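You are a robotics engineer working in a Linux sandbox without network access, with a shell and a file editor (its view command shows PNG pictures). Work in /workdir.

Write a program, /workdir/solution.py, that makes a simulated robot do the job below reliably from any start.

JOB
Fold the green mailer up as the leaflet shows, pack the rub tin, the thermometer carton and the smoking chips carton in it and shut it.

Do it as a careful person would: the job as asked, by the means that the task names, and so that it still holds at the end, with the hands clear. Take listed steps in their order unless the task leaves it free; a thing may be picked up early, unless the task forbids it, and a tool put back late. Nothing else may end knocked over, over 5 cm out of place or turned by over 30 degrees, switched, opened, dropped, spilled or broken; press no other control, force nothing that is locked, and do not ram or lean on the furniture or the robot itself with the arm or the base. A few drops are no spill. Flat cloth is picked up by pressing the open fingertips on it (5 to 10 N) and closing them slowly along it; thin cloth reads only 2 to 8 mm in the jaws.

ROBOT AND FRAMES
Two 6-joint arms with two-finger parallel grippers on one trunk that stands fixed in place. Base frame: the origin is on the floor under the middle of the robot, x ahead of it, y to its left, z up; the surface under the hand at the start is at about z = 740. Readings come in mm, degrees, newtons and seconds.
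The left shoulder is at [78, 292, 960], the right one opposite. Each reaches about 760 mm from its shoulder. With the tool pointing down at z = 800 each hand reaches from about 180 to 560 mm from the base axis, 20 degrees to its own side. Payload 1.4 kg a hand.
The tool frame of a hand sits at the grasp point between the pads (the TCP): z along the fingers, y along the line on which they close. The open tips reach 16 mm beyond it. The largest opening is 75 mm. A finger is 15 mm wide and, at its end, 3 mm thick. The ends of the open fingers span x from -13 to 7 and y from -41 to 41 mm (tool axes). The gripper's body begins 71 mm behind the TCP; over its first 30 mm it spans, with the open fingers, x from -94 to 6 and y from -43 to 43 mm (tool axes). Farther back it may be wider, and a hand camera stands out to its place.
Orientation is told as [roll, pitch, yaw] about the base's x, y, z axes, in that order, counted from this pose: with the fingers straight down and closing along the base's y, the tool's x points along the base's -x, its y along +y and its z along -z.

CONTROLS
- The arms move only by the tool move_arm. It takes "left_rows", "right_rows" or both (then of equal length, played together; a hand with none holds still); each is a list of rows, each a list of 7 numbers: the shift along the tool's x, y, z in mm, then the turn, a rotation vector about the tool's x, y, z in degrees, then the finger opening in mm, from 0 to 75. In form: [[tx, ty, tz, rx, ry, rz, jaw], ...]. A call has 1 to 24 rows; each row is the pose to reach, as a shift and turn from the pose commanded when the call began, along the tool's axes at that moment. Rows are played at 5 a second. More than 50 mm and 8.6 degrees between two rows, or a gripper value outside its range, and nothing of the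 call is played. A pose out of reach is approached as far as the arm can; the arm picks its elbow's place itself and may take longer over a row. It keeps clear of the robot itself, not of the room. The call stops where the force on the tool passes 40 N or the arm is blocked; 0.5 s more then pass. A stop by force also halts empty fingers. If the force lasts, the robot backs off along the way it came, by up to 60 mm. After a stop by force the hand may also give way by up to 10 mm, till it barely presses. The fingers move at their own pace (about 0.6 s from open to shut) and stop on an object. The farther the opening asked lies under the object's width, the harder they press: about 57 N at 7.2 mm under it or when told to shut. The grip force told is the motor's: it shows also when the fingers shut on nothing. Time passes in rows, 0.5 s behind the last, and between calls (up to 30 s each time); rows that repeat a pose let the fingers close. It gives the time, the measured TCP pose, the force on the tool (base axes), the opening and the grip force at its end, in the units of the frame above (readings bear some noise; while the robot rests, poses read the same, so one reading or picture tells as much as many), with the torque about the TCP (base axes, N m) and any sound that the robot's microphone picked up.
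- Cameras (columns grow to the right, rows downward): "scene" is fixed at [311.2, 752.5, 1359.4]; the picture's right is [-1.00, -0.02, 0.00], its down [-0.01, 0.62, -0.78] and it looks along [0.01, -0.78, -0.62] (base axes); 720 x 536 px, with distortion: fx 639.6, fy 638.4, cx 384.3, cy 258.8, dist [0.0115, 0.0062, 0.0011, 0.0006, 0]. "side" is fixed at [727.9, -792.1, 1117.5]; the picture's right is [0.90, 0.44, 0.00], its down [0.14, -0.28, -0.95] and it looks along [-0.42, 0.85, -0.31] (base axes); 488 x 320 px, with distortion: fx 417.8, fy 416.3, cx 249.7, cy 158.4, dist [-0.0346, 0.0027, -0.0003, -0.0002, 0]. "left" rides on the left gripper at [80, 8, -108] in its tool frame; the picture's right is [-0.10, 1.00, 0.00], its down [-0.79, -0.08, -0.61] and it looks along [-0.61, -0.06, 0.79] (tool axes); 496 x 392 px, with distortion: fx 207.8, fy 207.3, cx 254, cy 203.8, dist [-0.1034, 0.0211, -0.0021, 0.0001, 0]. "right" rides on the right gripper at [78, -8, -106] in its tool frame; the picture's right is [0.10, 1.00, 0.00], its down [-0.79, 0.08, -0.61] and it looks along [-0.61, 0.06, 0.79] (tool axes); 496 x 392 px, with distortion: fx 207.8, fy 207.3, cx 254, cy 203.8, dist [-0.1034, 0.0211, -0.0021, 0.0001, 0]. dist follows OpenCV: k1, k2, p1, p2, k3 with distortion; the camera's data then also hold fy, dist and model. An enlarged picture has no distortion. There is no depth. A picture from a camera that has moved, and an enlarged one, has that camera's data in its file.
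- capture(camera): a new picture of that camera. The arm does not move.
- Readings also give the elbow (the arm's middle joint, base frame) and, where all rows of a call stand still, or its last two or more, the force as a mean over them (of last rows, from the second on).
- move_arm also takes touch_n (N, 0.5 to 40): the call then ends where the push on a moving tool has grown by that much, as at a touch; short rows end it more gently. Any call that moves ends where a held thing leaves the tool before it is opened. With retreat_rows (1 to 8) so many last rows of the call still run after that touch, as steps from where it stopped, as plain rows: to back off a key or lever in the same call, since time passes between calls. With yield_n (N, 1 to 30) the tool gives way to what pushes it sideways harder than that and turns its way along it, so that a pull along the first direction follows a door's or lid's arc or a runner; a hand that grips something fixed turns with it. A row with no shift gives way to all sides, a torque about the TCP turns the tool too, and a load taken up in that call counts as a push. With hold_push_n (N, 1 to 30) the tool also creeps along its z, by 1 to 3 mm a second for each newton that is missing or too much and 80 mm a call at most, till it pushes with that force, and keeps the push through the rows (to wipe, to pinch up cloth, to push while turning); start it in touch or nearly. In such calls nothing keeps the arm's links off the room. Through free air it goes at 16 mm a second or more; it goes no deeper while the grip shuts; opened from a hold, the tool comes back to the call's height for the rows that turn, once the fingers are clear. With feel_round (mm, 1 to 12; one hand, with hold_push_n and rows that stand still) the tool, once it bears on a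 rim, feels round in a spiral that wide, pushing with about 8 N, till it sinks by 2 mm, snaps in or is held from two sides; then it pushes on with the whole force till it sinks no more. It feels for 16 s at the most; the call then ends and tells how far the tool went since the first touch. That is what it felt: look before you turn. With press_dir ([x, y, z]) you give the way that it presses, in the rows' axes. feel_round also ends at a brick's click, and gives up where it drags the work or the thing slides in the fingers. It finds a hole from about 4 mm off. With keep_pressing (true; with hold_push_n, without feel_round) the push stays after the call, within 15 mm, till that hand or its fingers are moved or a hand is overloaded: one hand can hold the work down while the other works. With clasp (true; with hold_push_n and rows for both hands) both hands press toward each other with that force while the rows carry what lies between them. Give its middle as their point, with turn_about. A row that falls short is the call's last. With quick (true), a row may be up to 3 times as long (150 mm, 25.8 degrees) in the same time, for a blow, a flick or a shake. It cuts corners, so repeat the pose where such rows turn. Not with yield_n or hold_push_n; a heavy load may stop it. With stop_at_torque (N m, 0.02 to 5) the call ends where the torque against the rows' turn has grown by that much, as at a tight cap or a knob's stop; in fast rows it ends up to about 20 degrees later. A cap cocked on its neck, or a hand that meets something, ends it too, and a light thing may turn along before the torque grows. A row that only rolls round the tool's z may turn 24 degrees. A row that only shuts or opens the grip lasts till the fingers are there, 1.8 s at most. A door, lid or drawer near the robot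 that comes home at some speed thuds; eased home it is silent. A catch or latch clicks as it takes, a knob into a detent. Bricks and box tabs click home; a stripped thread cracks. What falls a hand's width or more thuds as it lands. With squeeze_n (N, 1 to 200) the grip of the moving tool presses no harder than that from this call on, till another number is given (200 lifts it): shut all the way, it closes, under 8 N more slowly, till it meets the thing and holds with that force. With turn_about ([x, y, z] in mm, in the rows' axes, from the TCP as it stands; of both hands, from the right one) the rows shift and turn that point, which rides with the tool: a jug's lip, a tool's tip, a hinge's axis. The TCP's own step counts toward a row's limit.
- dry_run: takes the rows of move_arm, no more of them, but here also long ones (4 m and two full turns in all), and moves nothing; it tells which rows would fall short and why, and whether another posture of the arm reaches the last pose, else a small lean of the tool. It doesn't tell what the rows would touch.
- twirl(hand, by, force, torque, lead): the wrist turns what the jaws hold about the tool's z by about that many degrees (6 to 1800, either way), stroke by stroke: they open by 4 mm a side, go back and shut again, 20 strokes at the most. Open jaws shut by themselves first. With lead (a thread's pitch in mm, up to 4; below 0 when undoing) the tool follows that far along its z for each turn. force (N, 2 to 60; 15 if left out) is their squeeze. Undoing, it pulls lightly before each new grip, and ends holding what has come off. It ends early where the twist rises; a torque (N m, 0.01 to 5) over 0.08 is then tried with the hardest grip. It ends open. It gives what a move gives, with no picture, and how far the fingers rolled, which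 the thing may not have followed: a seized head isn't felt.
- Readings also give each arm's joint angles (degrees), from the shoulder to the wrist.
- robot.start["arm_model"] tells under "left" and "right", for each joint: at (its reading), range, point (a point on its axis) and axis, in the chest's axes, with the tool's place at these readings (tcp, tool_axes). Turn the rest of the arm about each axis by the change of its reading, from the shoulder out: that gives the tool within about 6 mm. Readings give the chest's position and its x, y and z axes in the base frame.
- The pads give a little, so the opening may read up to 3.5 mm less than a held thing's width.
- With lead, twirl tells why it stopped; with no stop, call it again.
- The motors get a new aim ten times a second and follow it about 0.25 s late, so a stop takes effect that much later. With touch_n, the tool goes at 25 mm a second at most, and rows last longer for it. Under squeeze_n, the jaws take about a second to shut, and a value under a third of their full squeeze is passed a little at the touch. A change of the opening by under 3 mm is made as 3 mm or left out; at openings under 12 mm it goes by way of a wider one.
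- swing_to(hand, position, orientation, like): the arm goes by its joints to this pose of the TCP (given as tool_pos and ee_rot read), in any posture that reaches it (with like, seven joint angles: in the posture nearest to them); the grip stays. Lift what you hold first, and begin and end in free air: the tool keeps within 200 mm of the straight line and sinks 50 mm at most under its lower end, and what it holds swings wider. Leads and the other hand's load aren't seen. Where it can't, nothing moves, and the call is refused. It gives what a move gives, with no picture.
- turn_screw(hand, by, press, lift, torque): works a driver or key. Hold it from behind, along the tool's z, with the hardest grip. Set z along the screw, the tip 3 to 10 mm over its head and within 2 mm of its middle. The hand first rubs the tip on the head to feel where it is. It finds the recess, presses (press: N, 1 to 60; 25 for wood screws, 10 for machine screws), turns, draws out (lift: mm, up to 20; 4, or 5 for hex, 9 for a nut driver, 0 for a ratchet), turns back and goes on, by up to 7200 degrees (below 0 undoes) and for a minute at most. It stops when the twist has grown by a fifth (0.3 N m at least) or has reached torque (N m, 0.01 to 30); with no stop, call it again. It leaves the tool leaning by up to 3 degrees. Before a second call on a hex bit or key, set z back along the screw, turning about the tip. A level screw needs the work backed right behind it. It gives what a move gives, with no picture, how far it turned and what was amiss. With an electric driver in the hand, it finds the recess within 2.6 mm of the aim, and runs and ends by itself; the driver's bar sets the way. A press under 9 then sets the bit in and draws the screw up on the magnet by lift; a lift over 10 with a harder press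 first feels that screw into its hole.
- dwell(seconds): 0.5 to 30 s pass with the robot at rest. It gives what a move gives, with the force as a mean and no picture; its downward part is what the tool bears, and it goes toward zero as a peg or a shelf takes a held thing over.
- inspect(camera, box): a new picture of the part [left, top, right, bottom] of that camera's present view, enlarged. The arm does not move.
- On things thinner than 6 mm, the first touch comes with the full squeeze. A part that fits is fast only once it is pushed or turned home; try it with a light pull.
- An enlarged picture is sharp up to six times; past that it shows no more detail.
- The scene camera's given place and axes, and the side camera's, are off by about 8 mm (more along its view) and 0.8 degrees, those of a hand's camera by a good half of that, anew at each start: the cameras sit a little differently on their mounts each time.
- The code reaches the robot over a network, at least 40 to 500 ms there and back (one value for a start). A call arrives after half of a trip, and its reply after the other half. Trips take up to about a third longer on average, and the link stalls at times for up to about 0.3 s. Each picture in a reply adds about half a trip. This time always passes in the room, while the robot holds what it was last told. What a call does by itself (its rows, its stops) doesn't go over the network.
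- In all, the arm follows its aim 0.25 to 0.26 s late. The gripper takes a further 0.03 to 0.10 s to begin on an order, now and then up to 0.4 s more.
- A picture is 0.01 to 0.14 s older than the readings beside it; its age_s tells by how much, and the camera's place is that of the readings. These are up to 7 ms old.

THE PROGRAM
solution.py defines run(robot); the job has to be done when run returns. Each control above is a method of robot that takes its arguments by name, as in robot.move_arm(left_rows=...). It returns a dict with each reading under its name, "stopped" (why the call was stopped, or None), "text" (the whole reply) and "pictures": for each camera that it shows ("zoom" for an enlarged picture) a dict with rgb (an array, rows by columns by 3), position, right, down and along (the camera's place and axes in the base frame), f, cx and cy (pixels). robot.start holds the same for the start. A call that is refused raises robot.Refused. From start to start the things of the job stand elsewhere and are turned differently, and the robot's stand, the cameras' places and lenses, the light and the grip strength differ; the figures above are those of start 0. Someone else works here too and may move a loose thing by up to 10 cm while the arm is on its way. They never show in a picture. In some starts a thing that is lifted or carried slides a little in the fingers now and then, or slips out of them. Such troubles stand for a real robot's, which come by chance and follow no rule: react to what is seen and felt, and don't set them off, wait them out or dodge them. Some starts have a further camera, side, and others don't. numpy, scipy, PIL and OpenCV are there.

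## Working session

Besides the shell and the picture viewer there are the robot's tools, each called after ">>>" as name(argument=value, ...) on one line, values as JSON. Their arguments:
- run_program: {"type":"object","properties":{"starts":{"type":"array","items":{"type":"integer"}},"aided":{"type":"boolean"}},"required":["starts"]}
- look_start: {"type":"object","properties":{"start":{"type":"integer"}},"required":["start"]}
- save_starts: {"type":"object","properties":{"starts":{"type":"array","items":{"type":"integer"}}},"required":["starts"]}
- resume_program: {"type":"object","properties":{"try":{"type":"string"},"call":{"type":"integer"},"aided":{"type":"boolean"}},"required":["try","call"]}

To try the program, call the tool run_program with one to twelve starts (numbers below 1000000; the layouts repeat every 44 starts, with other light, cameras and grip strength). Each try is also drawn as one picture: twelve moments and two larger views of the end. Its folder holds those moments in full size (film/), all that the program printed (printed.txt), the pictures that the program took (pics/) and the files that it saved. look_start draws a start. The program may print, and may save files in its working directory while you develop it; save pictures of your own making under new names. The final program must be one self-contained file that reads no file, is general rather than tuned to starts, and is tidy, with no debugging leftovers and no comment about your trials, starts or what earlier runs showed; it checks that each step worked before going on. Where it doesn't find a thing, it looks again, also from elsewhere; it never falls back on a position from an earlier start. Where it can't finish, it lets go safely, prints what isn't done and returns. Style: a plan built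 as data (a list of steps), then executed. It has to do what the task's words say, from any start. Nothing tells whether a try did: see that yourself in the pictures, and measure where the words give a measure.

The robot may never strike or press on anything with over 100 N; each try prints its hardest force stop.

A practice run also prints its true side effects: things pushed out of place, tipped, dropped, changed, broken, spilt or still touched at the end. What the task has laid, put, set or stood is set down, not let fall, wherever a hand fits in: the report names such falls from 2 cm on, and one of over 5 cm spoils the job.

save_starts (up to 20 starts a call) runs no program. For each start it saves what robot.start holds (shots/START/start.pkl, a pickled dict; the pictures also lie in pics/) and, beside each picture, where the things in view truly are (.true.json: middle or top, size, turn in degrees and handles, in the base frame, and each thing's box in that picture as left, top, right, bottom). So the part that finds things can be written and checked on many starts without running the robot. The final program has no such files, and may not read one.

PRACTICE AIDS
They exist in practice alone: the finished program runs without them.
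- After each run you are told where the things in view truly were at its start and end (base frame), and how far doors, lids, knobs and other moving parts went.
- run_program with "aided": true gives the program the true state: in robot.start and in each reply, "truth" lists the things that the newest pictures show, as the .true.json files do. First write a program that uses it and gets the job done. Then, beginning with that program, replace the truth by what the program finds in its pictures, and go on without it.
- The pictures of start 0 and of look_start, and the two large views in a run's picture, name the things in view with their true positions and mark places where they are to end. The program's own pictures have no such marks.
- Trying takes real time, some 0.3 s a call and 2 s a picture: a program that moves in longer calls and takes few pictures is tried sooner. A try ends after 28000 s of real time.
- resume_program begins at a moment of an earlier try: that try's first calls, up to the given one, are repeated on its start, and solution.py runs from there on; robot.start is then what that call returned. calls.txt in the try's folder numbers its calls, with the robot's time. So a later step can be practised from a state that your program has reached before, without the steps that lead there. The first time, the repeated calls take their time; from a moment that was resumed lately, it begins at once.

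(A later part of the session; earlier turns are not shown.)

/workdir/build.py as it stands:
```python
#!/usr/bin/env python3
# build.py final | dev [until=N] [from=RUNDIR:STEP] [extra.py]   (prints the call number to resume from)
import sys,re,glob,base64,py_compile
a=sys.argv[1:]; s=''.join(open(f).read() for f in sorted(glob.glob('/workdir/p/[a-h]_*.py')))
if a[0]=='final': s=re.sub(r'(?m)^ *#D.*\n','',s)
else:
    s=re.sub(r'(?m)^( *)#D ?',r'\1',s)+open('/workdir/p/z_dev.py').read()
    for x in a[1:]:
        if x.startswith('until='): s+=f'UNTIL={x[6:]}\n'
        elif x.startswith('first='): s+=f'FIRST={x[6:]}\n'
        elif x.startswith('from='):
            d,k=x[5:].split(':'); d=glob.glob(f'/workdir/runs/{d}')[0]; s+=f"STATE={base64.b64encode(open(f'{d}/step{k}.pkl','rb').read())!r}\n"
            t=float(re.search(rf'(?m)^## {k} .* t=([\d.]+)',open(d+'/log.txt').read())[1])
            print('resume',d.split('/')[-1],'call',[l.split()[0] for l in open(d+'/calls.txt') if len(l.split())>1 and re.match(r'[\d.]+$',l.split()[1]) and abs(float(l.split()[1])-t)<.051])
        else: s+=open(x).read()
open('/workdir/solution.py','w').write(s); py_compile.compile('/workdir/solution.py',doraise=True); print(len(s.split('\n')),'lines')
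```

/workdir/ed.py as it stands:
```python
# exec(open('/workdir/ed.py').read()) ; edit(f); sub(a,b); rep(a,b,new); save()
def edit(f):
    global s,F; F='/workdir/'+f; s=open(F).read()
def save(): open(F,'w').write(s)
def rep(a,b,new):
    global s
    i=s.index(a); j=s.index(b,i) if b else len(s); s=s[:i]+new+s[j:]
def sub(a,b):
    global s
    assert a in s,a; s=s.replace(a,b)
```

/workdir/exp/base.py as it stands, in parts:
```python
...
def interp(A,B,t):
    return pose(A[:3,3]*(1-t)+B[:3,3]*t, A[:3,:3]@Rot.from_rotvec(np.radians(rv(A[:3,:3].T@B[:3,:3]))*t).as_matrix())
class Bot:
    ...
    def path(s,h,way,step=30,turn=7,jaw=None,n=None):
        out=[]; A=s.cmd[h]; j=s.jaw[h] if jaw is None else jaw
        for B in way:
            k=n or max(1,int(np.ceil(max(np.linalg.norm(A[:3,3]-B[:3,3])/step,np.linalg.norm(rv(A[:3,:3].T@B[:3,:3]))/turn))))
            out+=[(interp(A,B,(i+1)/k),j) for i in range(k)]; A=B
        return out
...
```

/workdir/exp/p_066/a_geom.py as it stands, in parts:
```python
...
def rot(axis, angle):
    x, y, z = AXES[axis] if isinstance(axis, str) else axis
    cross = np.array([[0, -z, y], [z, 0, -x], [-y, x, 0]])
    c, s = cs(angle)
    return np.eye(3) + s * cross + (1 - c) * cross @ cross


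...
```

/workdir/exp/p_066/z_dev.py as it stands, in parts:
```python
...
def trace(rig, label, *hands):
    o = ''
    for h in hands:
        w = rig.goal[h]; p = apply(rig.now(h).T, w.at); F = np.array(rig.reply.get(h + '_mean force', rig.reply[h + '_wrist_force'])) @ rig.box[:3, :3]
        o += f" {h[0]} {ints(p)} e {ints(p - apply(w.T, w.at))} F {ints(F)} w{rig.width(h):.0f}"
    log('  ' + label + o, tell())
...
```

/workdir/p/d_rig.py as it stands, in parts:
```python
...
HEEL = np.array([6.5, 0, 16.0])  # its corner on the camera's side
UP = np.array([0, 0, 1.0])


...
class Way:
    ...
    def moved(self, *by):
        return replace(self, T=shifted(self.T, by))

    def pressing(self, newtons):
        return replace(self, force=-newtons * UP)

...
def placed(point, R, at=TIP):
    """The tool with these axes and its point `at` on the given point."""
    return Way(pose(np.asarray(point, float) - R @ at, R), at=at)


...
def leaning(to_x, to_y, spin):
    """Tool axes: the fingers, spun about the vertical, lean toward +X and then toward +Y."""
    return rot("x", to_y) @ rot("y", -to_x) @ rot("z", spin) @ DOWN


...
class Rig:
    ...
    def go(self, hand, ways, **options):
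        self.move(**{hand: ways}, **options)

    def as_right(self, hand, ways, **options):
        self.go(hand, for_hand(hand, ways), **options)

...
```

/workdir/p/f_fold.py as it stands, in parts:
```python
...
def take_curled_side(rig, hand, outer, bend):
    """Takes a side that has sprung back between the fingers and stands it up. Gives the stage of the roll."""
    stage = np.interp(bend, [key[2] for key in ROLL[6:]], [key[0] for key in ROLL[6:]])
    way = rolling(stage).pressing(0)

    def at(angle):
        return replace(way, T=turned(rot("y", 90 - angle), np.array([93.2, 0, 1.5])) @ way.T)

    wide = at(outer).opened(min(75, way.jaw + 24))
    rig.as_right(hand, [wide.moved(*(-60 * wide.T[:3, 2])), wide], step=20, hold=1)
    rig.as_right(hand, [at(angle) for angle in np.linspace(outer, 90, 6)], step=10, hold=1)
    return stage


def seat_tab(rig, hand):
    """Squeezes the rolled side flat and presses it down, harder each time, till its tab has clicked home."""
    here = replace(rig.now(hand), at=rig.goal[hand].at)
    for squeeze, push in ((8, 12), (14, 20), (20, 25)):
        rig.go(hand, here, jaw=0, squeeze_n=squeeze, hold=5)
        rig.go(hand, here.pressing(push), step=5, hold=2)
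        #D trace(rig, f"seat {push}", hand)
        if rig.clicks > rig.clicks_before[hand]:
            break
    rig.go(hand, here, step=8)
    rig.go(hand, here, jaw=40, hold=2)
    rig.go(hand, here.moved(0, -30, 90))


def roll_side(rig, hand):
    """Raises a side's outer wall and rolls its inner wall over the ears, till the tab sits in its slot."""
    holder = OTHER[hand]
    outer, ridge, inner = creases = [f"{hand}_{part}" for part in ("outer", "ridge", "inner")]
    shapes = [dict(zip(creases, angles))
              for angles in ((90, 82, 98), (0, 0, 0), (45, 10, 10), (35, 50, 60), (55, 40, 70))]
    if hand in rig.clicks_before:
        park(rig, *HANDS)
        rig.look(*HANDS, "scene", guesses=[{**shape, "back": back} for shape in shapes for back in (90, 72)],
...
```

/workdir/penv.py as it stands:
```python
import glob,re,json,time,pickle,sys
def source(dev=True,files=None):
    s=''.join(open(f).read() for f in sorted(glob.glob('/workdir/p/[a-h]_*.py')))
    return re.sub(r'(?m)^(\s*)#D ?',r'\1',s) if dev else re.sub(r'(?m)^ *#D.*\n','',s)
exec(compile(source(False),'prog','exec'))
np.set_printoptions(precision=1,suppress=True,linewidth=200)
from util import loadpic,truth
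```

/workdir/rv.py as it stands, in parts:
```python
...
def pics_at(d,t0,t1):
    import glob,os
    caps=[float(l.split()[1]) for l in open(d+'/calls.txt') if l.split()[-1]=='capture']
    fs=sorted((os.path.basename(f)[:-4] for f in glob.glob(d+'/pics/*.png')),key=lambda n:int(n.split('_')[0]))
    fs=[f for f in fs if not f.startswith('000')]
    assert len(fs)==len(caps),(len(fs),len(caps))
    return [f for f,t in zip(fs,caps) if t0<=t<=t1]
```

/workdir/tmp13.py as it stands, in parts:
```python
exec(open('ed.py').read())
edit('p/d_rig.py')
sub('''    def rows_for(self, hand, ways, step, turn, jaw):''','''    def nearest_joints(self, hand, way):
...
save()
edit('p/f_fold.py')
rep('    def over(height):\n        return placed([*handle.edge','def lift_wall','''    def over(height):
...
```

```bash
cd /workdir && cat box.txt; echo; cat loc2.py | cut -c1-330; sed -n 1,200p sim.py | grep -n -i "tab\|latch\|click" | cut -c1-330
```

```text
x=430,y=0,yaw=-90,free=800,fw=90,bw=90,rfe=90,rbe=90,lfe=90,lbe=90,row=90,rwt=90,riw=90,low=90,lwt=90,liw=90,rlw=-4,llw=-4

# local replica run of the real program: loc2.py "x=430,y=0,yaw=-90,free=800,fw=..."|SNAP first last [seed=N] [key=val sim params] ; snapshots loc/sK.pkl
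import sys,time,re,glob; from sim import *
import sim as simmod
def setup(start,seed=None,quiet=False,extra=None,**P):
    os.chdir('/workdir/loc'); G={'__name__':'__main__'}
    src=re.sub(r'(?m)^( *)#D ?',r'\1',''.join(open(f).read() for f in sorted(glob.glob('/workdir/p/[a-h]_*.py'))))+open('/workdir/p/z_dev.py').read()+(open('/workdir/'+extra).read() if extra else '')
    open('/tmp/prog.py','w').write(src); exec(compile(src,'/tmp/prog.py','exec'),G); Rig,SHORT=G['Rig'],G['SHORT']; rig=Rig.__new__(Rig); sim=Sim(**P); rng=np.random.default_rng(seed); noise=seed is not None
    if '=' in start:
        A=eval('dict('+start+')'); B=G['on_table'](A.pop('x',430),A.pop('y',0),A.pop('yaw',-90)); free=A.pop('free',800); items=A.pop('items',{})
        cmd={h:G['placed']([330,230*SG[h],990],G['aimed'](0,0,0)).T for h in SG}; jaw={h:75. for h in SG}; sim.place(B,A,cmd,jaw,{n:v for n,v in zip(ITEMS,items)}); sim.run(1.); sim.touched()
        rig.__dict__.update(sag={h:np.zeros(6) for h in SG},drift={h:np.zeros(3) for h in SG},fixed={'scene':0},command=dict(cmd),jaw=jaw,goal={},box=B,angles={n:np.ravel(A[s])[0] for n,s in SHORT.items() if s in A},things={},packed=[],begun=None,held=None,free_from=360,free_to=free,clicks=0,clicks_before={})
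        for n,v in zip(ITEMS,items): rig.things[n]=G['on_table'](*v)
    else:
        st,b=pickle.load(open(f'/workdir/loc/{start}.pkl','rb')); sim.load(b); rig.__dict__.update(st); rig.goal={h:G['Way'](**w) for h,w in st['goal'].items()}
    sim.start=rig.reply=sim.reply(); rig.robot=G['Spy'](sim); sim.lines=[]
    MUTE=r'[LR](tip|mid).\|(fw|base|.iw|.ow|l|tf|bw|.[fb]e|.lw|.wt|rub|thermometer|smoking)$|[fb]e\|.(ow|wt|iw)|base\||thermometer\|sm|smoking\|[rt]|rub\|smok|[bf]w\|.[iow][wt]|.[io]w\|.[ilow][wt]|^l\|.lw|fw\|tf'
    def log(*a):
        l=re.sub(r'\[ +','[',re.sub(r'(?<=\S)  +',' ',' '.join(map(str,a)))); c=sim.touched(MUTE); l+=(' <'+c+'>' if c else ''); sim.lines.append(l)
        if not quiet and (not l.startswith('  look') or c): print(l[:220])
    if os.environ.get('WATCH'):
        import traceback
        inner=sim.move_arm
        def watched(**k):
            old=sim.con; sim.con={}; r=inner(**k); hit={c:round(float(v),1) for c,v in sim.con.items() if re.search(os.environ['WATCH'],c)}
            if hit: print('    HIT',[f'{f.name}:{f.lineno}' for f in traceback.extract_stack() if 'prog' in f.filename and f.name not in('play','move','go','as_right','carry_out','<lambda>')][-3:],hit)
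            sim.con={**old,**sim.con}; return r
        sim.move_arm=watched
    def look(s,*cams,pivot=None,slack=None,guesses=None,**free):
        B=sim.body('base'); s.box=G['on_table'](*(B[:2,3]+noise*rng.normal(size=2)*1.2),np.degrees(np.arctan2(B[1,0],B[0,0]))+noise*rng.normal()*.5); A=sim.angles()
        s.angles={**s.angles,**{n:A[SHORT[n]]+noise*rng.normal()*1.5 for n in free}}; s.reply=sim.reply()
    def begin(rig,step):
        k=G['PLAN'].index(step); st={n:v for n,v in rig.__dict__.items() if n not in('robot','reply','goal')}; st['goal']={h:dict(w.__dict__) for h,w in rig.goal.items()}
        if seed is None: pickle.dump((st,sim.dump()),open(f'/workdir/loc/s{k}.pkl','wb'))
        log(f'## {k} {step.name} t={sim.d.time:.0f}',G['tell']())
    def item(n): T=sim.body(n); return T@pose([0,0,-8],np.eye(3))
    def overlook(rig,names): G['raise_hands'](rig,*SG); rig.things.update({n:item(n) for n in names})
    G.update(as_held=lambda rig,n,g: g,log=log,begin=begin,sim=sim,overlook=overlook,look_at_thing=lambda rig,hand,n,floor=740: item(n)); Rig.look=look
    return sim,G,rig
def play(sim,G,rig,first,last):
    for step in G['PLAN'][first:last+1]:
        step.tries=1
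        if G['carry_out'](rig,step) is not None: return False
    if last+1<len(G['PLAN']): G['begin'](rig,G['PLAN'][last+1])
    G['log']('END',G['tell'](every=True)); return True
if __name__=='__main__':
    sim,G,rig=setup(sys.argv[1],**{a.split('=')[0]:eval(a.split('=',1)[1]) for a in sys.argv[4:]}); t=time.time()
    play(sim,G,rig,int(sys.argv[2]),int(sys.argv[3])); print('real',round(time.time()-t),'sim',round(sim.d.time))
    if sim.film: sim.sheet()
50:<geom name="table" type="plane" pos="0 0 .74" size="3 3 .1" priority="1" friction="{P['mut']} .002 .0001" rgba=".55 .5 .45 1"/><geom name="shelf" type="box" pos=".11 0 .8425" size=".06 .2 .0275" rgba=".15 .15 .15 1"/>{W}</worldbody><equality>{''.join(eq)}</equality><actuator>{''.join(act)}</actuator></mujoco>'''
76:        b=pickle.loads(b); s.d.qpos[:]=b['q']; s.d.qvel[:]=b['v']; s.d.ctrl[:]=b['c']; s.m.actuator_forcerange[:]=b['fr']; s.__dict__.update(b['o']); s.crease(); s.latch(); mujoco.mj_forward(s.m,s.d); s.start=s.reply()
92:    def latch(s):
97:                if abs(abs(p[0])-86.5)<2.5 and p[2]<6 and abs(A[c+'ow']-90)<6: s.lock.add(c); s.sound.append('click '+c)
104:            if 'table' in g and g[0][0] not in 'LR': continue
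117:            if k%3==0: s.contacts(); s.latch()
```

```bash
cd /workdir && python3 - <<'E'
exec(open('/workdir/ed.py').read())
edit('p/f_fold.py')
rep('def seat_tab(','def roll_side(','''def astride_side(height, lean=42):
    """The fingers slant down both faces of the rolled side, with the edge of the palm this high over its ridge."""
    return placed([89.5, -33, 75 + height], rot("y", -3) @ leaning(0, lean, 90), PALM)


def seat_tab(rig, hand):
    """Presses on the ridge with the palm and squeezes the side flat, harder each time, till its tab clicks home."""
    rig.as_right(hand, astride_side(8), step=5, hold=1)
    #D trace(rig, "seat 0", hand)
    for push, squeeze in ((10, 8), (18, 14), (26, 20), (30, 30)):
        rig.as_right(hand, astride_side(0).pressing(push), jaw=15, step=5, hold=2)
        #D trace(rig, f"seat p{push}", hand)
        rig.go(hand, rig.goal[hand], jaw=0, squeeze_n=squeeze, hold=6)
        #D trace(rig, f"seat s{squeeze}", hand)
        if rig.clicks > rig.clicks_before[hand]:
            break
    rig.as_right(hand, astride_side(0), step=8)
    rig.go(hand, rig.goal[hand], jaw=40, hold=2)
    rig.as_right(hand, astride_side(85).moved(0, -30, 0))


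''')
save()
edit('p/d_rig.py')
sub('''UP = np.array([0, 0, 1.0])
''','''PALM = np.array([6.0, 0, -60.0])  # the edge of the gripper's body between the fingers, on the camera's side
UP = np.array([0, 0, 1.0])
''')
save()
E
WATCH='housing|plate|root|cam|shelf|forearm' timeout 560 python3 loc2.py "x=430,y=0,yaw=-90,free=800,fw=90,bw=90,rfe=88,rbe=88,lfe=88,lbe=88,rlw=-6,llw=-6" 15 16 | cut -c1-220
```

```text
## 15 roll the right side over t=1 {x=430 yaw=-90 fw=90 bw=90 rfe=88 rbe=88 rlw=-6 lfe=88 lbe=88 llw=-6}
    HIT ['roll_side:1629', 'clamp_front:1426'] {'Lhousing|tf': 0.3}
    HIT ['roll_side:1635', 'get_under_side:1574'] {'Lhousing|tf': 0.3}
    HIT ['roll_side:1635', 'get_under_side:1575'] {'Lhousing|tf': 0.3}
  tipped r 266,0,12 e 1,0,0 F 1,0,0 w0 {x=433 y=4 tilt=8 low=7} <Lhousing|tf:.3>
    HIT ['roll_side:1635', 'get_under_side:1577'] {'Lhousing|tf': 0.3}
    HIT ['roll_side:1635', 'get_under_side:1579'] {'Lhousing|tf': 0.2}
    HIT ['roll_side:1637'] {'Lhousing|tf': 0.2}
  roll 3 r 124,-7,123 e -3,-2,1 F 2,1,0 w13 {y=2 tilt=0 row=71 rwt=5 riw=5 low=0} <Lhousing|tf:.2>
    HIT ['roll_side:1637'] {'Lhousing|tf': 0.3}
  roll 7 r 42,-7,60 e 1,-2,-1 F 2,-1,4 w54 {rfe=90 rbe=90 row=90 rwt=93 riw=13} <Lhousing|tf:.3>
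    HIT ['roll_side:1637'] {'Lhousing|tf': 0.3}
   >> sound: click r <Lhousing|tf:.3>
  roll 10 r 85,-5,27 e 0,0,8 F 2,-3,9 w14 {rwt=91 riw=90}
    HIT ['roll_side:1639', 'seat_tab:1603'] {'Lhousing|tf': 0.3, 'Rroot-|row': 2.2}
  seat 0 r 88,-41,83 e -2,-8,0 F -1,-3,3 w14 {} <Lhousing|tf:.3 Rroot-|row:2>
    HIT ['roll_side:1639', 'seat_tab:1606'] {'Rroot-|row': 2.7, 'Rplate|rwt': 10.5, 'Lhousing|tf': 0.2}
  seat p10 r 90,-39,71 e 1,-6,-4 F 0,-1,11 w15 {y=0} <Rroot-|row:3 Rplate|rwt:11 Lhousing|tf:.2>
    HIT ['roll_side:1639', 'seat_tab:1608'] {'Rplate|rwt': 10.5, 'Rroot-|row': 12.3, 'Lhousing|tf': 0.3}
  seat s8 r 91,-39,71 e 2,-6,-4 F 1,-2,11 w13 {} <Rplate|rwt:10 Rroot-|row:12 Lhousing|tf:.3>
    HIT ['roll_side:1639', 'seat_tab:1612'] {'Lhousing|tf': 0.4, 'Rroot-|row': 11.1, 'Rplate|rwt': 8.9}
    HIT ['roll_side:1639', 'seat_tab:1613'] {'Lhousing|tf': 0.4, 'Rroot-|row': 11.1, 'Rplate|rwt': 8.6}
    HIT ['roll_side:1639', 'seat_tab:1614'] {'Lhousing|tf': 0.3}
    HIT ['roll_side:1640', 'park:902'] {'Lhousing|tf': 0.3}
    HIT ['roll_side:1641', 'unclamp:1431'] {'Lhousing|tf': 0.3}
## 16 roll the left side over t=55 {rwt=89} <Lhousing|tf:.3 Rroot-|row:11 Rplate|rwt:9>
    HIT ['roll_side:1635', 'get_under_side:1574'] {'Rhousing|tf': 0.3}
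    HIT ['roll_side:1635', 'get_under_side:1575'] {'Rhousing|tf': 0.3}
  tipped l -266,-1,12 e -1,-1,0 F -1,0,0 w-0 {x=435 y=-2 tilt=9} <Rhousing|tf:.3>
    HIT ['roll_side:1635', 'get_under_side:1577'] {'Rhousing|tf': 0.3}
    HIT ['roll_side:1635', 'get_under_side:1579'] {'Rhousing|tf': 0.3}
    HIT ['roll_side:1637'] {'Rhousing|tf': 0.3}
  roll 3 l -125,-6,122 e 2,-1,0 F -1,2,0 w13 {y=0 tilt=0 low=72 lwt=5 liw=4} <Rhousing|tf:.3>
    HIT ['roll_side:1637'] {'Rhousing|tf': 0.3}
  roll 7 l -43,-7,60 e -2,-2,-2 F -2,-1,4 w54 {lfe=90 lbe=90 low=90 lwt=93 liw=13} <Rhousing|tf:.3>
    HIT ['roll_side:1637'] {'Rhousing|tf': 0.5}
   >> sound: click l <Rhousing|tf:.5>
  roll 10 l -87,-2,27 e -1,3,8 F -2,-2,9 w14 {x=437 lwt=90 liw=90}
    HIT ['roll_side:1639', 'seat_tab:1603'] {'Rhousing|tf': 0.2, 'Lroot+|low': 4.7}
  seat 0 l -88,-38,85 e 1,-5,2 F 0,-3,4 w14 {x=441 yaw=-93} <Rhousing|tf:.2 Lroot+|low:5>
    HIT ['roll_side:1639', 'seat_tab:1606'] {'Lroot+|low': 4.0, 'Lplate|lwt': 4.8}
  seat p10 l -90,-39,71 e -1,-6,-4 F 0,-1,10 w15 {bw=88} <Lroot+|low:4 Lplate|lwt:5>
    HIT ['roll_side:1639', 'seat_tab:1608'] {'Lroot+|low': 12.5, 'Lplate|lwt': 7.6}
  seat s8 l -90,-39,71 e -1,-6,-4 F -1,-1,10 w13 {} <Lroot+|low:12 Lplate|lwt:8>
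    HIT ['roll_side:1639', 'seat_tab:1612'] {'Lroot+|low': 12.9, 'Lplate|lwt': 9.5, 'Lplate|fw': 1.6, 'Rhousing|tf': 0.4}
    HIT ['roll_side:1639', 'seat_tab:1613'] {'Lplate|fw': 2.4, 'Rhousing|tf': 0.5, 'Lroot+|low': 12.4, 'Lplate|lwt': 9.5}
    HIT ['roll_side:1639', 'seat_tab:1614'] {'Rhousing|tf': 0.4}
    HIT ['roll_side:1640', 'park:902'] {'Rhousing|tf': 0.4}
    HIT ['roll_side:1641', 'unclamp:1431'] {'Rhousing|tf': 0.3}
## 17 straighten the back wall t=106 {x=438 yaw=-90 bw=90 liw=89} <Lroot+|low:12 Lplate|lwt:10 Lplate|fw:2 Rhousing|tf:.3>
END {x=438 yaw=-90 fw=90 bw=90 rfe=90 rbe=90 rlw=-6 row=89 rwt=89 riw=89 lfe=90 lbe=90 llw=-6 low=89 lwt=89 liw=89}
real 20 sim 106
```

```bash
cd /workdir && ./build.py dev from=067_start7:15 until=16
```

```text
resume 067_start7 call ['445']
2370 lines
```

>>> resume_program(try="067_start7", call=445, aided=true)

```text
start 7: the program ran to its end; ended at 1134 s after 169 calls; force stops 1, the hardest at 41 N; side effects: none; picture: runs/068_start7/film.png
truly, at the start (base frame, mm): green mailer middle [278.0, -39.0, 741.0], turned -107.0 degrees; rub tin middle [231.0, 351.0, 748.0], turned 131.0 degrees; green mailer inside top [282.0, -40.0, 743.0], turned -107.0 degrees; thermometer carton middle [441.0, -298.0, 748.0], turned -89.0 degrees; smoking chips carton middle [493.0, 213.0, 748.0], turned 136.0 degrees; green mailer back wall middle [361.0, -65.0, 741.0], turned to -0.0 degrees (shut 90.0, open 0.0); green mailer right back ear middle [326.0, -172.0, 741.0], turned to 0.0 degrees (shut 90.0, open 0.0); green mailer right outer wall middle [239.0, -162.0, 741.0], turned to -0.0 degrees (shut 90.0, open 0.0); green mailer lid middle [443.0, -91.0, 741.0], turned to -0.0 degrees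 (shut 90.0, open 0.0); green mailer right lid wing middle [409.0, -193.0, 741.0], turned to 0.0 degrees (shut 90.0, open 0.0); green mailer right wall top middle [228.0, -199.0, 741.0], turned to -0.0 degrees (shut 90.0, open 0.0); green mailer front wall middle [195.0, -13.0, 741.0], turned to 0.0 degrees (shut 90.0, open 0.0); green mailer left back ear middle [393.0, 43.0, 741.0], turned to 0.0 degrees (shut 90.0, open 0.0); green mailer right front ear middle [163.0, -121.0, 741.0], turned to -0.0 degrees (shut 90.0, open 0.0); green mailer left outer wall middle [317.0, 84.0, 741.0], turned to -0.0 degrees (shut 90.0, open 0.0); green mailer right inner wall middle [216.0, -235.0, 741.0], turned to -0.0 degrees (shut 90.0, open 0.0)
truly, at the end (base frame, mm): green mailer middle [426.0, 1.0, 741.0], turned -89.0 degrees; rub tin middle [231.0, 351.0, 748.0], turned 131.0 degrees; green mailer inside top [430.0, 1.0, 743.0], turned -89.0 degrees; thermometer carton middle [391.0, -394.0, 748.0], turned -178.0 degrees; smoking chips carton middle [343.0, 387.0, 748.0], turned 92.0 degrees; green mailer right lid wing middle [481.0, -106.0, 862.0], turned to -6.1 degrees (shut 90.0, open 0.0); green mailer left lid wing middle [478.0, 110.0, 862.0], turned to -5.6 degrees (shut 90.0, open 0.0); green mailer right wall top middle [428.0, -89.0, 812.0], turned to 92.1 degrees (shut 90.0, open 0.0); green mailer left wall top middle [425.0, 91.0, 813.0], turned to 84.0 degrees (shut 90.0, open 0.0); green mailer right front ear middle [399.0, -89.0, 776.0], turned to 89.5 degrees (shut 90.0, open 0.0); green mailer right outer wall middle [428.0, -92.0, 777.0], turned to 89.6 degrees (shut 90.0, open 0.0); green mailer left front ear middle [396.0, 91.0, 776.0],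 turned to 89.5 degrees (shut 90.0, open 0.0); green mailer right inner wall middle [428.0, -85.0, 778.0], turned to 87.3 degrees (shut 90.0, open 0.0); green mailer left outer wall middle [425.0, 95.0, 777.0], turned to 89.6 degrees (shut 90.0, open 0.0); green mailer left inner wall middle [425.0, 88.0, 779.0], turned to 95.4 degrees (shut 90.0, open 0.0); green mailer right back ear middle [456.0, -89.0, 775.0], turned to 89.5 degrees (shut 90.0, open 0.0)
truly, parts that move: green mailer back wall turns from 90 (shut) to 0 (open) degrees: -0 at the start, -0 to 155.9 on the way, 90.5 at the end; green mailer right back ear turns from 90 (shut) to 0 (open) degrees: 0 at the start, -58.8 to 172 on the way, 89.5 at the end; green mailer right outer wall turns from 90 (shut) to 0 (open) degrees: -0 at the start, -4.6 to 90.4 on the way, 89.6 at the end; green mailer lid turns from 90 (shut) to 0 (open) degrees: -0 at the start, -0 to 7.6 on the way, 0.3 at the end; green mailer right lid wing turns from 90 (shut) to 0 (open) degrees: 0 at the start, -24.6 to 12.5 on the way, -6.1 at the end; green mailer right wall top turns from 90 (shut) to 0 (open) degrees: -0 at the start, -0.1 to 98.7 on the way, 92.1 at the end; green mailer front wall turns from 90 (shut) to 0 (open) degrees: 0 at the start, -0.1 to 163.3 on the way, 89.9 at the end; green mailer left back ear turns from 90 (shut) to 0 (open) degrees: 0 at the start, -58.8 to 166.5 on the way, 89.5 at the end
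```

```bash
cd /workdir && cut -c1-200 runs/068_start7/log.txt | grep -v "look\|tipped\|roll [37]"
```

```text
## 15 roll the right side over t=752.5 {x=434 y=7 yaw=-87 lfe=88 rfe=88 llw=-6 rlw=-6 lbe=90 rbe=93 the=391,-394,748,-178,0 smo=343,387,748,92,0 rub=231,351,748,131,0}
  nudged r 62,37,196 e 10,33,5 F 1,9,0 w0 {x=426 y=4 yaw=-92 fw=91 bw=93 l=2 tf=-5}
  roll 10 r 78,-7,26 e -8,-2,7 F 0,2,0 w14 {rfe=92 riw=107 rwt=69}
  STOP stopped in row 6 (right hand): the held thing left the tool; the commanded pose is now the measured one
  seat 0 r 85,-42,80 e -4,-9,-3 F 0,2,0 w13 {yaw=-86 rfe=90 riw=109 rbe=91}
  seat p10 r 86,-39,75 e -3,-6,0 F -1,-3,14 w16 {riw=107 rbe=90}
  seat s8 r 85,-38,76 e -4,-5,1 F 0,-2,13 w13 {rbe=91}
  seat p18 r 85,-40,73 e -5,-7,-2 F -1,-3,22 w16 {rwt=71 rbe=90}
  seat s14 r 86,-39,74 e -4,-6,-1 F 1,-3,22 w13 {rwt=69}
  seat p26 r 87,-44,67 e -2,-11,-8 F 0,-4,28 w16 {rwt=71}
  seat s20 r 88,-43,68 e -2,-10,-7 F 2,-5,28 w12 {rfe=92 riw=108 rwt=69 rbe=92}
  seat p30 r 88,-44,66 e -2,-11,-9 F 0,-4,31 w15 {rfe=90 riw=106 rwt=71 rbe=90}
  seat s30 r 90,-44,66 e 0,-11,-9 F 1,-4,31 w9 {riw=103 rwt=78}
  TROUBLE the right side did not lock {y=8 riw=100}
  tilted left 2 -191,-40,268
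## 15r roll the right side over t=873.2 {}
   >> heard: click
  roll 10 r 85,-7,19 e 0,-2,0 F 2,-2,5 w14 {rwt=80}
  roll 10 r 85,-6,19 e -1,-1,0 F 2,-2,5 w14 {}
  roll 10 r 85,-6,19 e -1,-1,0 F 2,-2,5 w14 {}
  seat 0 r 89,-39,78 e 0,-6,-5 F 2,-2,5 w13 {}
  seat p10 r 90,-37,74 e 1,-4,-1 F 1,-5,13 w16 {riw=85 rwt=94}
  seat s8 r 90,-37,74 e 0,-4,-1 F 1,-3,14 w9 {riw=87}
## 16 roll the left side over t=939.1 {rwt=92}
  roll 10 l -77,-8,24 e 8,-3,5 F 0,-2,0 w14 {x=433 yaw=-88 lwt=69 liw=107}
  STOP stopped in row 9 (left hand): the held thing left the tool; the commanded pose is now the measured one
  seat 0 l -84,-43,81 e 5,-10,-2 F 0,-2,0 w13 {x=435 y=4}
  seat p10 l -86,-40,75 e 4,-7,0 F 0,-5,14 w16 {}
  seat s8 l -85,-41,75 e 5,-8,0 F -1,-5,14 w12 {lfe=92 lbe=92}
  seat p18 l -85,-41,74 e 4,-8,-1 F 1,-3,21 w15 {lfe=90 lwt=71 lbe=90}
  seat s14 l -85,-41,75 e 4,-8,0 F -2,-6,21 w12 {lwt=69 liw=109 lbe=91}
  seat p26 l -88,-45,69 e 2,-12,-6 F 1,-5,28 w15 {lwt=71 liw=107 lbe=90}
  seat s20 l -89,-45,69 e 0,-12,-6 F -1,-6,29 w10 {lwt=69 liw=110}
  seat p30 l -88,-46,68 e 1,-13,-7 F 0,-6,33 w15 {lwt=71 liw=108 fw=89}
  STOP stopped in row 7 (left hand): the arm was blocked; the commanded pose is now the measured one
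  TROUBLE stopped in row 7 (left hand): the arm was blocked; the commanded pose is now the measured one {x=437 liw=110}
## 16r roll the left side over t=1018.5 {x=429 y=10 yaw=-86 l=1}
  STOP stopped in row 15 (left hand): the force on the tool passed its limit at 41 N (the readings are from after the stop); the commanded pose is now the measured one
  TROUBLE stopped in row 15 (left hand): the force on the tool passed its limit at 41 N (the readings are from after the stop); the commanded pose is now the measured one {x=449 y=3 yaw=-90 liw=108 fw
## 16rr roll the left side over t=1056.4 {x=444 y=1 lfe=88 lwt=50 liw=65 low=52}
  roll 8 l -53,-12,25 e 2,-7,-12 F 0,-2,-1 w37 {x=427 y=1 yaw=-90 lwt=68 liw=85 low=88}
  roll 9 l -66,-7,17 e 5,-2,-7 F 0,-2,-1 w26 {lfe=89 lwt=76 liw=91}
  STOP stopped in row 11 (left hand): the held thing left the tool; the commanded pose is now the measured one
  roll 10 l -79,-5,17 e 6,0,-2 F 0,-2,-1 w13 {lfe=91 lwt=69 liw=109 lbe=91 low=90}
  seat 0 l -85,-40,79 e 5,-7,-4 F 0,-2,-1 w12 {lfe=90 lbe=90}
  seat p10 l -87,-39,76 e 3,-6,1 F -2,-5,13 w16 {}
  seat s8 l -86,-39,75 e 4,-6,0 F -1,-4,12 w10 {lwt=78 liw=103}
   >> heard: click
  seat p18 l -86,-41,73 e 3,-8,-2 F 0,-4,23 w15 {lwt=83 liw=96}
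  seat s14 l -87,-41,73 e 3,-8,-2 F -2,-6,21 w9 {}
## 17 straighten the back wall t=1134.2 {}
END 1134.2 {x=426 yaw=-89 lfe=90 rfe=90 llw=-6 rlw=-6 lwt=84 liw=95 riw=87 rwt=92 lbe=90 low=90 rbe=90 fw=90 bw=90 row=90}
```

```bash
cd /workdir && awk '$2>1003 && $2<1058' runs/068_start7/calls.txt | tr '\n' ';'; echo; awk '/^## 16r /,/^## 16rr/' runs/068_start7/log.txt | cut -c1-250; ls runs/068_start7/film; python3 - <<'E'
from rv import *
print(pics_at('runs/068_start7',1010,1060)) if 0 else None
import glob,os
print(sorted((os.path.basename(f) for f in glob.glob('runs/068_start7/pics/*.png')),key=lambda n:int(n.split('_')[0]))[-22:])
E
```

```text
553 1005.0 s move_arm;554 1006.9 s move_arm;555 1009.7 s move_arm;556 1011.0 s move_arm;557 1012.4 s move_arm;558 1014.1 s move_arm;559 1015.4 s move_arm;560 1016.9 s move_arm;561 1018.5 s move_arm;562 1022.2 s move_arm;563 1022.4 s capture;564 1022.6 s capture;565 1022.9 s capture;566 1030.7 s move_arm;567 1030.9 s capture;568 1031.2 s capture;569 1031.4 s capture;570 1035.8 s move_arm;571 1039.4 s move_arm;572 1040.3 s move_arm;573 1043.3 s move_arm;574 1043.5 s capture;575 1047.6 s move_arm;576 1048.8 s move_arm;577 1050.3 s move_arm;578 1052.0 s move_arm;579 1053.3 s move_arm;580 1054.8 s move_arm;581 1056.4 s move_arm;
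## 16r roll the left side over t=1018.5 {x=429 y=10 yaw=-86 l=1}
  look lrs 693/6 e 3,-5,-2 d 1,-1,2 -1,1,-1 -1,0,-2 fw=88 bw=88 l=6!1 low=90 lwt=82!70 liw=98!109 {}
  look lrs 689/8 e 2,-4,-2 d 1,-1,1 -1,1,-1 -1,0,-2 fw=88 bw=88 l=5!1 {}
  look l 240/6 e 1,-3,-2 d 1,0,1 fw=89 bw=88 low=91 lwt=82!70 liw=98!109 {x=427}
  STOP stopped in row 15 (left hand): the force on the tool passed its limit at 41 N (the readings are from after the stop); the commanded pose is now the measured one
  TROUBLE stopped in row 15 (left hand): the force on the tool passed its limit at 41 N (the readings are from after the stop); the commanded pose is now the measured one {x=449 y=3 yaw=-90 liw=108 fw=88}
## 16rr roll the left side over t=1056.4 {x=444 y=1 lfe=88 lwt=50 liw=65 low=52}
00_251s.png
01_296s.png
02_349s.png
03_410s.png
04_482s.png
05_567s.png
06_701s.png
07_789s.png
08_885s.png
09_993s.png
10_1061s.png
11_1134s.png
['559_left.png', '560_right.png', '561_scene.png', '566_right.png', '585_left.png', '586_right.png', '587_scene.png', '592_left.png', '618_left.png', '619_right.png', '620_scene.png', '622_left.png', '623_right.png', '624_scene.png', '629_left.png', '638_left.png', '639_right.png', '640_scene.png', '642_left.png', '643_right.png', '644_scene.png', '650_left.png']
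```

```bash
cd /workdir && python3 - <<'E'
exec(open('/workdir/ed.py').read())
edit('p/f_fold.py')
rep('def astride_side(','def roll_side(','''def astride_side(height):
    """The fingers slant down both faces of the rolled side, with the edge of the palm this high over its ridge."""
    return placed([89.5, -30, 75 + height], rot("y", -3) @ leaning(0, 44, 90), PALM)


def seat_tab(rig, hand):
    """Squeezes the rolled side flat, which takes its tab to the slot, and presses it home with the palm."""
    rig.as_right(hand, astride_side(8), step=5)
    for squeeze, push in ((14, 19), (22, 23), (30, 26)):
        rig.as_right(hand, astride_side(0).pressing(2), step=5, hold=1)
        rig.go(hand, rig.goal[hand], jaw=0, squeeze_n=squeeze, hold=6)
        #D trace(rig, f"seat s{squeeze}", hand)
        rig.as_right(hand, astride_side(0).pressing(push), step=5, hold=1)
        rig.go(hand, rig.goal[hand], jaw=15, hold=4)
        #D trace(rig, f"seat p{push}", hand)
        if rig.clicks > rig.clicks_before[hand]:
            break
    rig.as_right(hand, astride_side(0), step=8)
    rig.go(hand, rig.goal[hand], jaw=40, hold=2)
    rig.as_right(hand, astride_side(85).moved(0, -30, 0))


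''')
sub('''    stage = np.interp(bend, [key''','''    stage = np.interp(bend - 12, [key''')
sub('''[wide.moved(*(-60 * wide.T[:3, 2])), wide]''','''[wide.moved(*(-100 * wide.T[:3, 2])), wide]''')
save()
E
./build.py dev from=067_start7:15 until=16
```

```text
resume 067_start7 call ['445']
2371 lines
```

>>> resume_program(try="067_start7", call=445, aided=true)

```text
start 7: the program ran to its end; ended at 922 s after 75 calls; force stops 0; side effects: none; picture: runs/069_start7/film.png
truly, at the start (base frame, mm): green mailer middle [278.0, -39.0, 741.0], turned -107.0 degrees; rub tin middle [231.0, 351.0, 748.0], turned 131.0 degrees; green mailer inside top [282.0, -40.0, 743.0], turned -107.0 degrees; thermometer carton middle [441.0, -298.0, 748.0], turned -89.0 degrees; smoking chips carton middle [493.0, 213.0, 748.0], turned 136.0 degrees; green mailer back wall middle [361.0, -65.0, 741.0], turned to -0.0 degrees (shut 90.0, open 0.0); green mailer right back ear middle [326.0, -172.0, 741.0], turned to 0.0 degrees (shut 90.0, open 0.0); green mailer right outer wall middle [239.0, -162.0, 741.0], turned to -0.0 degrees (shut 90.0, open 0.0); green mailer lid middle [443.0, -91.0, 741.0], turned to -0.0 degrees (shut 90.0, open 0.0); green mailer right lid wing middle [409.0, -193.0, 741.0], turned to 0.0 degrees (shut 90.0, open 0.0); green mailer right wall top middle [228.0, -199.0, 741.0], turned to -0.0 degrees (shut 90.0, open 0.0); green mailer front wall middle [195.0, -13.0, 741.0], turned to 0.0 degrees (shut 90.0, open 0.0); green mailer left back ear middle [393.0, 43.0, 741.0], turned to 0.0 degrees (shut 90.0, open 0.0); green mailer right front ear middle [163.0, -121.0, 741.0], turned to -0.0 degrees (shut 90.0, open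 0.0); green mailer left outer wall middle [317.0, 84.0, 741.0], turned to -0.0 degrees (shut 90.0, open 0.0); green mailer right inner wall middle [216.0, -235.0, 741.0], turned to -0.0 degrees (shut 90.0, open 0.0)
truly, at the end (base frame, mm): green mailer middle [434.0, 2.0, 741.0], turned -88.0 degrees; rub tin middle [231.0, 351.0, 748.0], turned 131.0 degrees; green mailer inside top [438.0, 2.0, 743.0], turned -88.0 degrees; thermometer carton middle [391.0, -394.0, 748.0], turned -178.0 degrees; smoking chips carton middle [343.0, 387.0, 748.0], turned 92.0 degrees; green mailer right lid wing middle [489.0, -104.0, 862.0], turned to -6.1 degrees (shut 90.0, open 0.0); green mailer right wall top middle [437.0, -88.0, 812.0], turned to 93.4 degrees (shut 90.0, open 0.0); green mailer left lid wing middle [482.0, 112.0, 862.0], turned to -5.5 degrees (shut 90.0, open 0.0); green mailer left wall top middle [431.0, 92.0, 813.0], turned to 87.9 degrees (shut 90.0, open 0.0); green mailer right front ear middle [408.0, -89.0, 776.0], turned to 89.5 degrees (shut 90.0, open 0.0); green mailer right outer wall middle [437.0, -91.0, 777.0], turned to 89.6 degrees (shut 90.0, open 0.0); green mailer right inner wall middle [437.0, -84.0, 777.0], turned to 86.0 degrees (shut 90.0, open 0.0); green mailer left front ear middle [402.0, 91.0, 776.0], turned to 89.5 degrees (shut 90.0, open 0.0); green mailer left outer wall middle [431.0, 96.0, 777.0], turned to 89.6 degrees (shut 90.0, open 0.0); green mailer left inner wall middle [431.0, 88.0, 778.0], turned to 91.6 degrees (shut 90.0, open 0.0); green mailer right back ear middle [465.0, -87.0, 775.0], turned to 89.5 degrees (shut 90.0, open 0.0)
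truly, parts that move: green mailer back wall turns from 90 (shut) to 0 (open) degrees: -0 at the start, -0 to 92.7 on the way, 90.6 at the end; green mailer right back ear turns from 90 (shut) to 0 (open) degrees: 0 at the start, 0 to 93.1 on the way, 89.5 at the end; green mailer right outer wall turns from 90 (shut) to 0 (open) degrees: -0 at the start, -0 to 90.3 on the way, 89.6 at the end; green mailer lid turns from 90 (shut) to 0 (open) degrees: -0 at the start, -0 to 2.5 on the way, 0.9 at the end; green mailer right lid wing turns from 90 (shut) to 0 (open) degrees: 0 at the start, -6.1 to 0 on the way, -6.1 at the end; green mailer right wall top turns from 90 (shut) to 0 (open) degrees: -0 at the start, -0 to 98.8 on the way, 93.4 at the end; green mailer front wall turns from 90 (shut) to 0 (open) degrees: 0 at the start, 0 to 90.8 on the way, 90 at the end; green mailer left back ear turns from 90 (shut) to 0 (open) degrees: 0 at the start, 0 to 90.4 on the way, 89.5 at the end
```

```bash
cd /workdir && cut -c1-170 runs/069_start7/log.txt | grep -v "look\|tipped\|roll [37]\|nudged" | tail -n +2; ./build.py dev from=066_start4:15 until=16
```

```text
  STOP stopped in row 11 (right hand): the held thing left the tool; the commanded pose is now the measured one
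   >> heard: click
  roll 10 r 81,-9,20 e -4,-4,1 F 0,2,0 w12 {x=433 riw=99 rbe=90 rwt=81}
  seat s14 r 86,-33,76 e -4,-3,1 F 1,-3,4 w10 {yaw=-86 riw=97 rwt=84}
  seat p19 r 85,-36,71 e -5,-6,-4 F 0,-3,20 w14 {riw=86 rwt=94}
## 16 roll the left side over t=855.2 {y=6}
  STOP stopped in row 11 (left hand): the held thing left the tool; the commanded pose is now the measured one
  roll 10 l -79,-7,25 e 7,-2,5 F 0,-2,0 w13 {x=432 yaw=-88 lwt=69 liw=109}
  seat s14 l -85,-40,78 e 5,-10,3 F 0,-5,7 w10 {lwt=70}
   >> heard: click
  seat p19 l -85,-42,74 e 5,-12,-1 F -2,-8,26 w15 {lwt=88 liw=92}
## 17 straighten the back wall t=922.4 {x=434}
END 922.4 {x=434 y=2 yaw=-88 lfe=90 rfe=90 llw=-6 rlw=-6 lwt=88 liw=92 riw=86 lbe=90 low=90 rbe=90 row=90 rwt=93 fw=90 bw=91}
resume 066_start4 call ['411']
2371 lines
```

```bash
cd /workdir && ./build.py dev && cp -r p exp/p_070
```

```text
2369 lines
```

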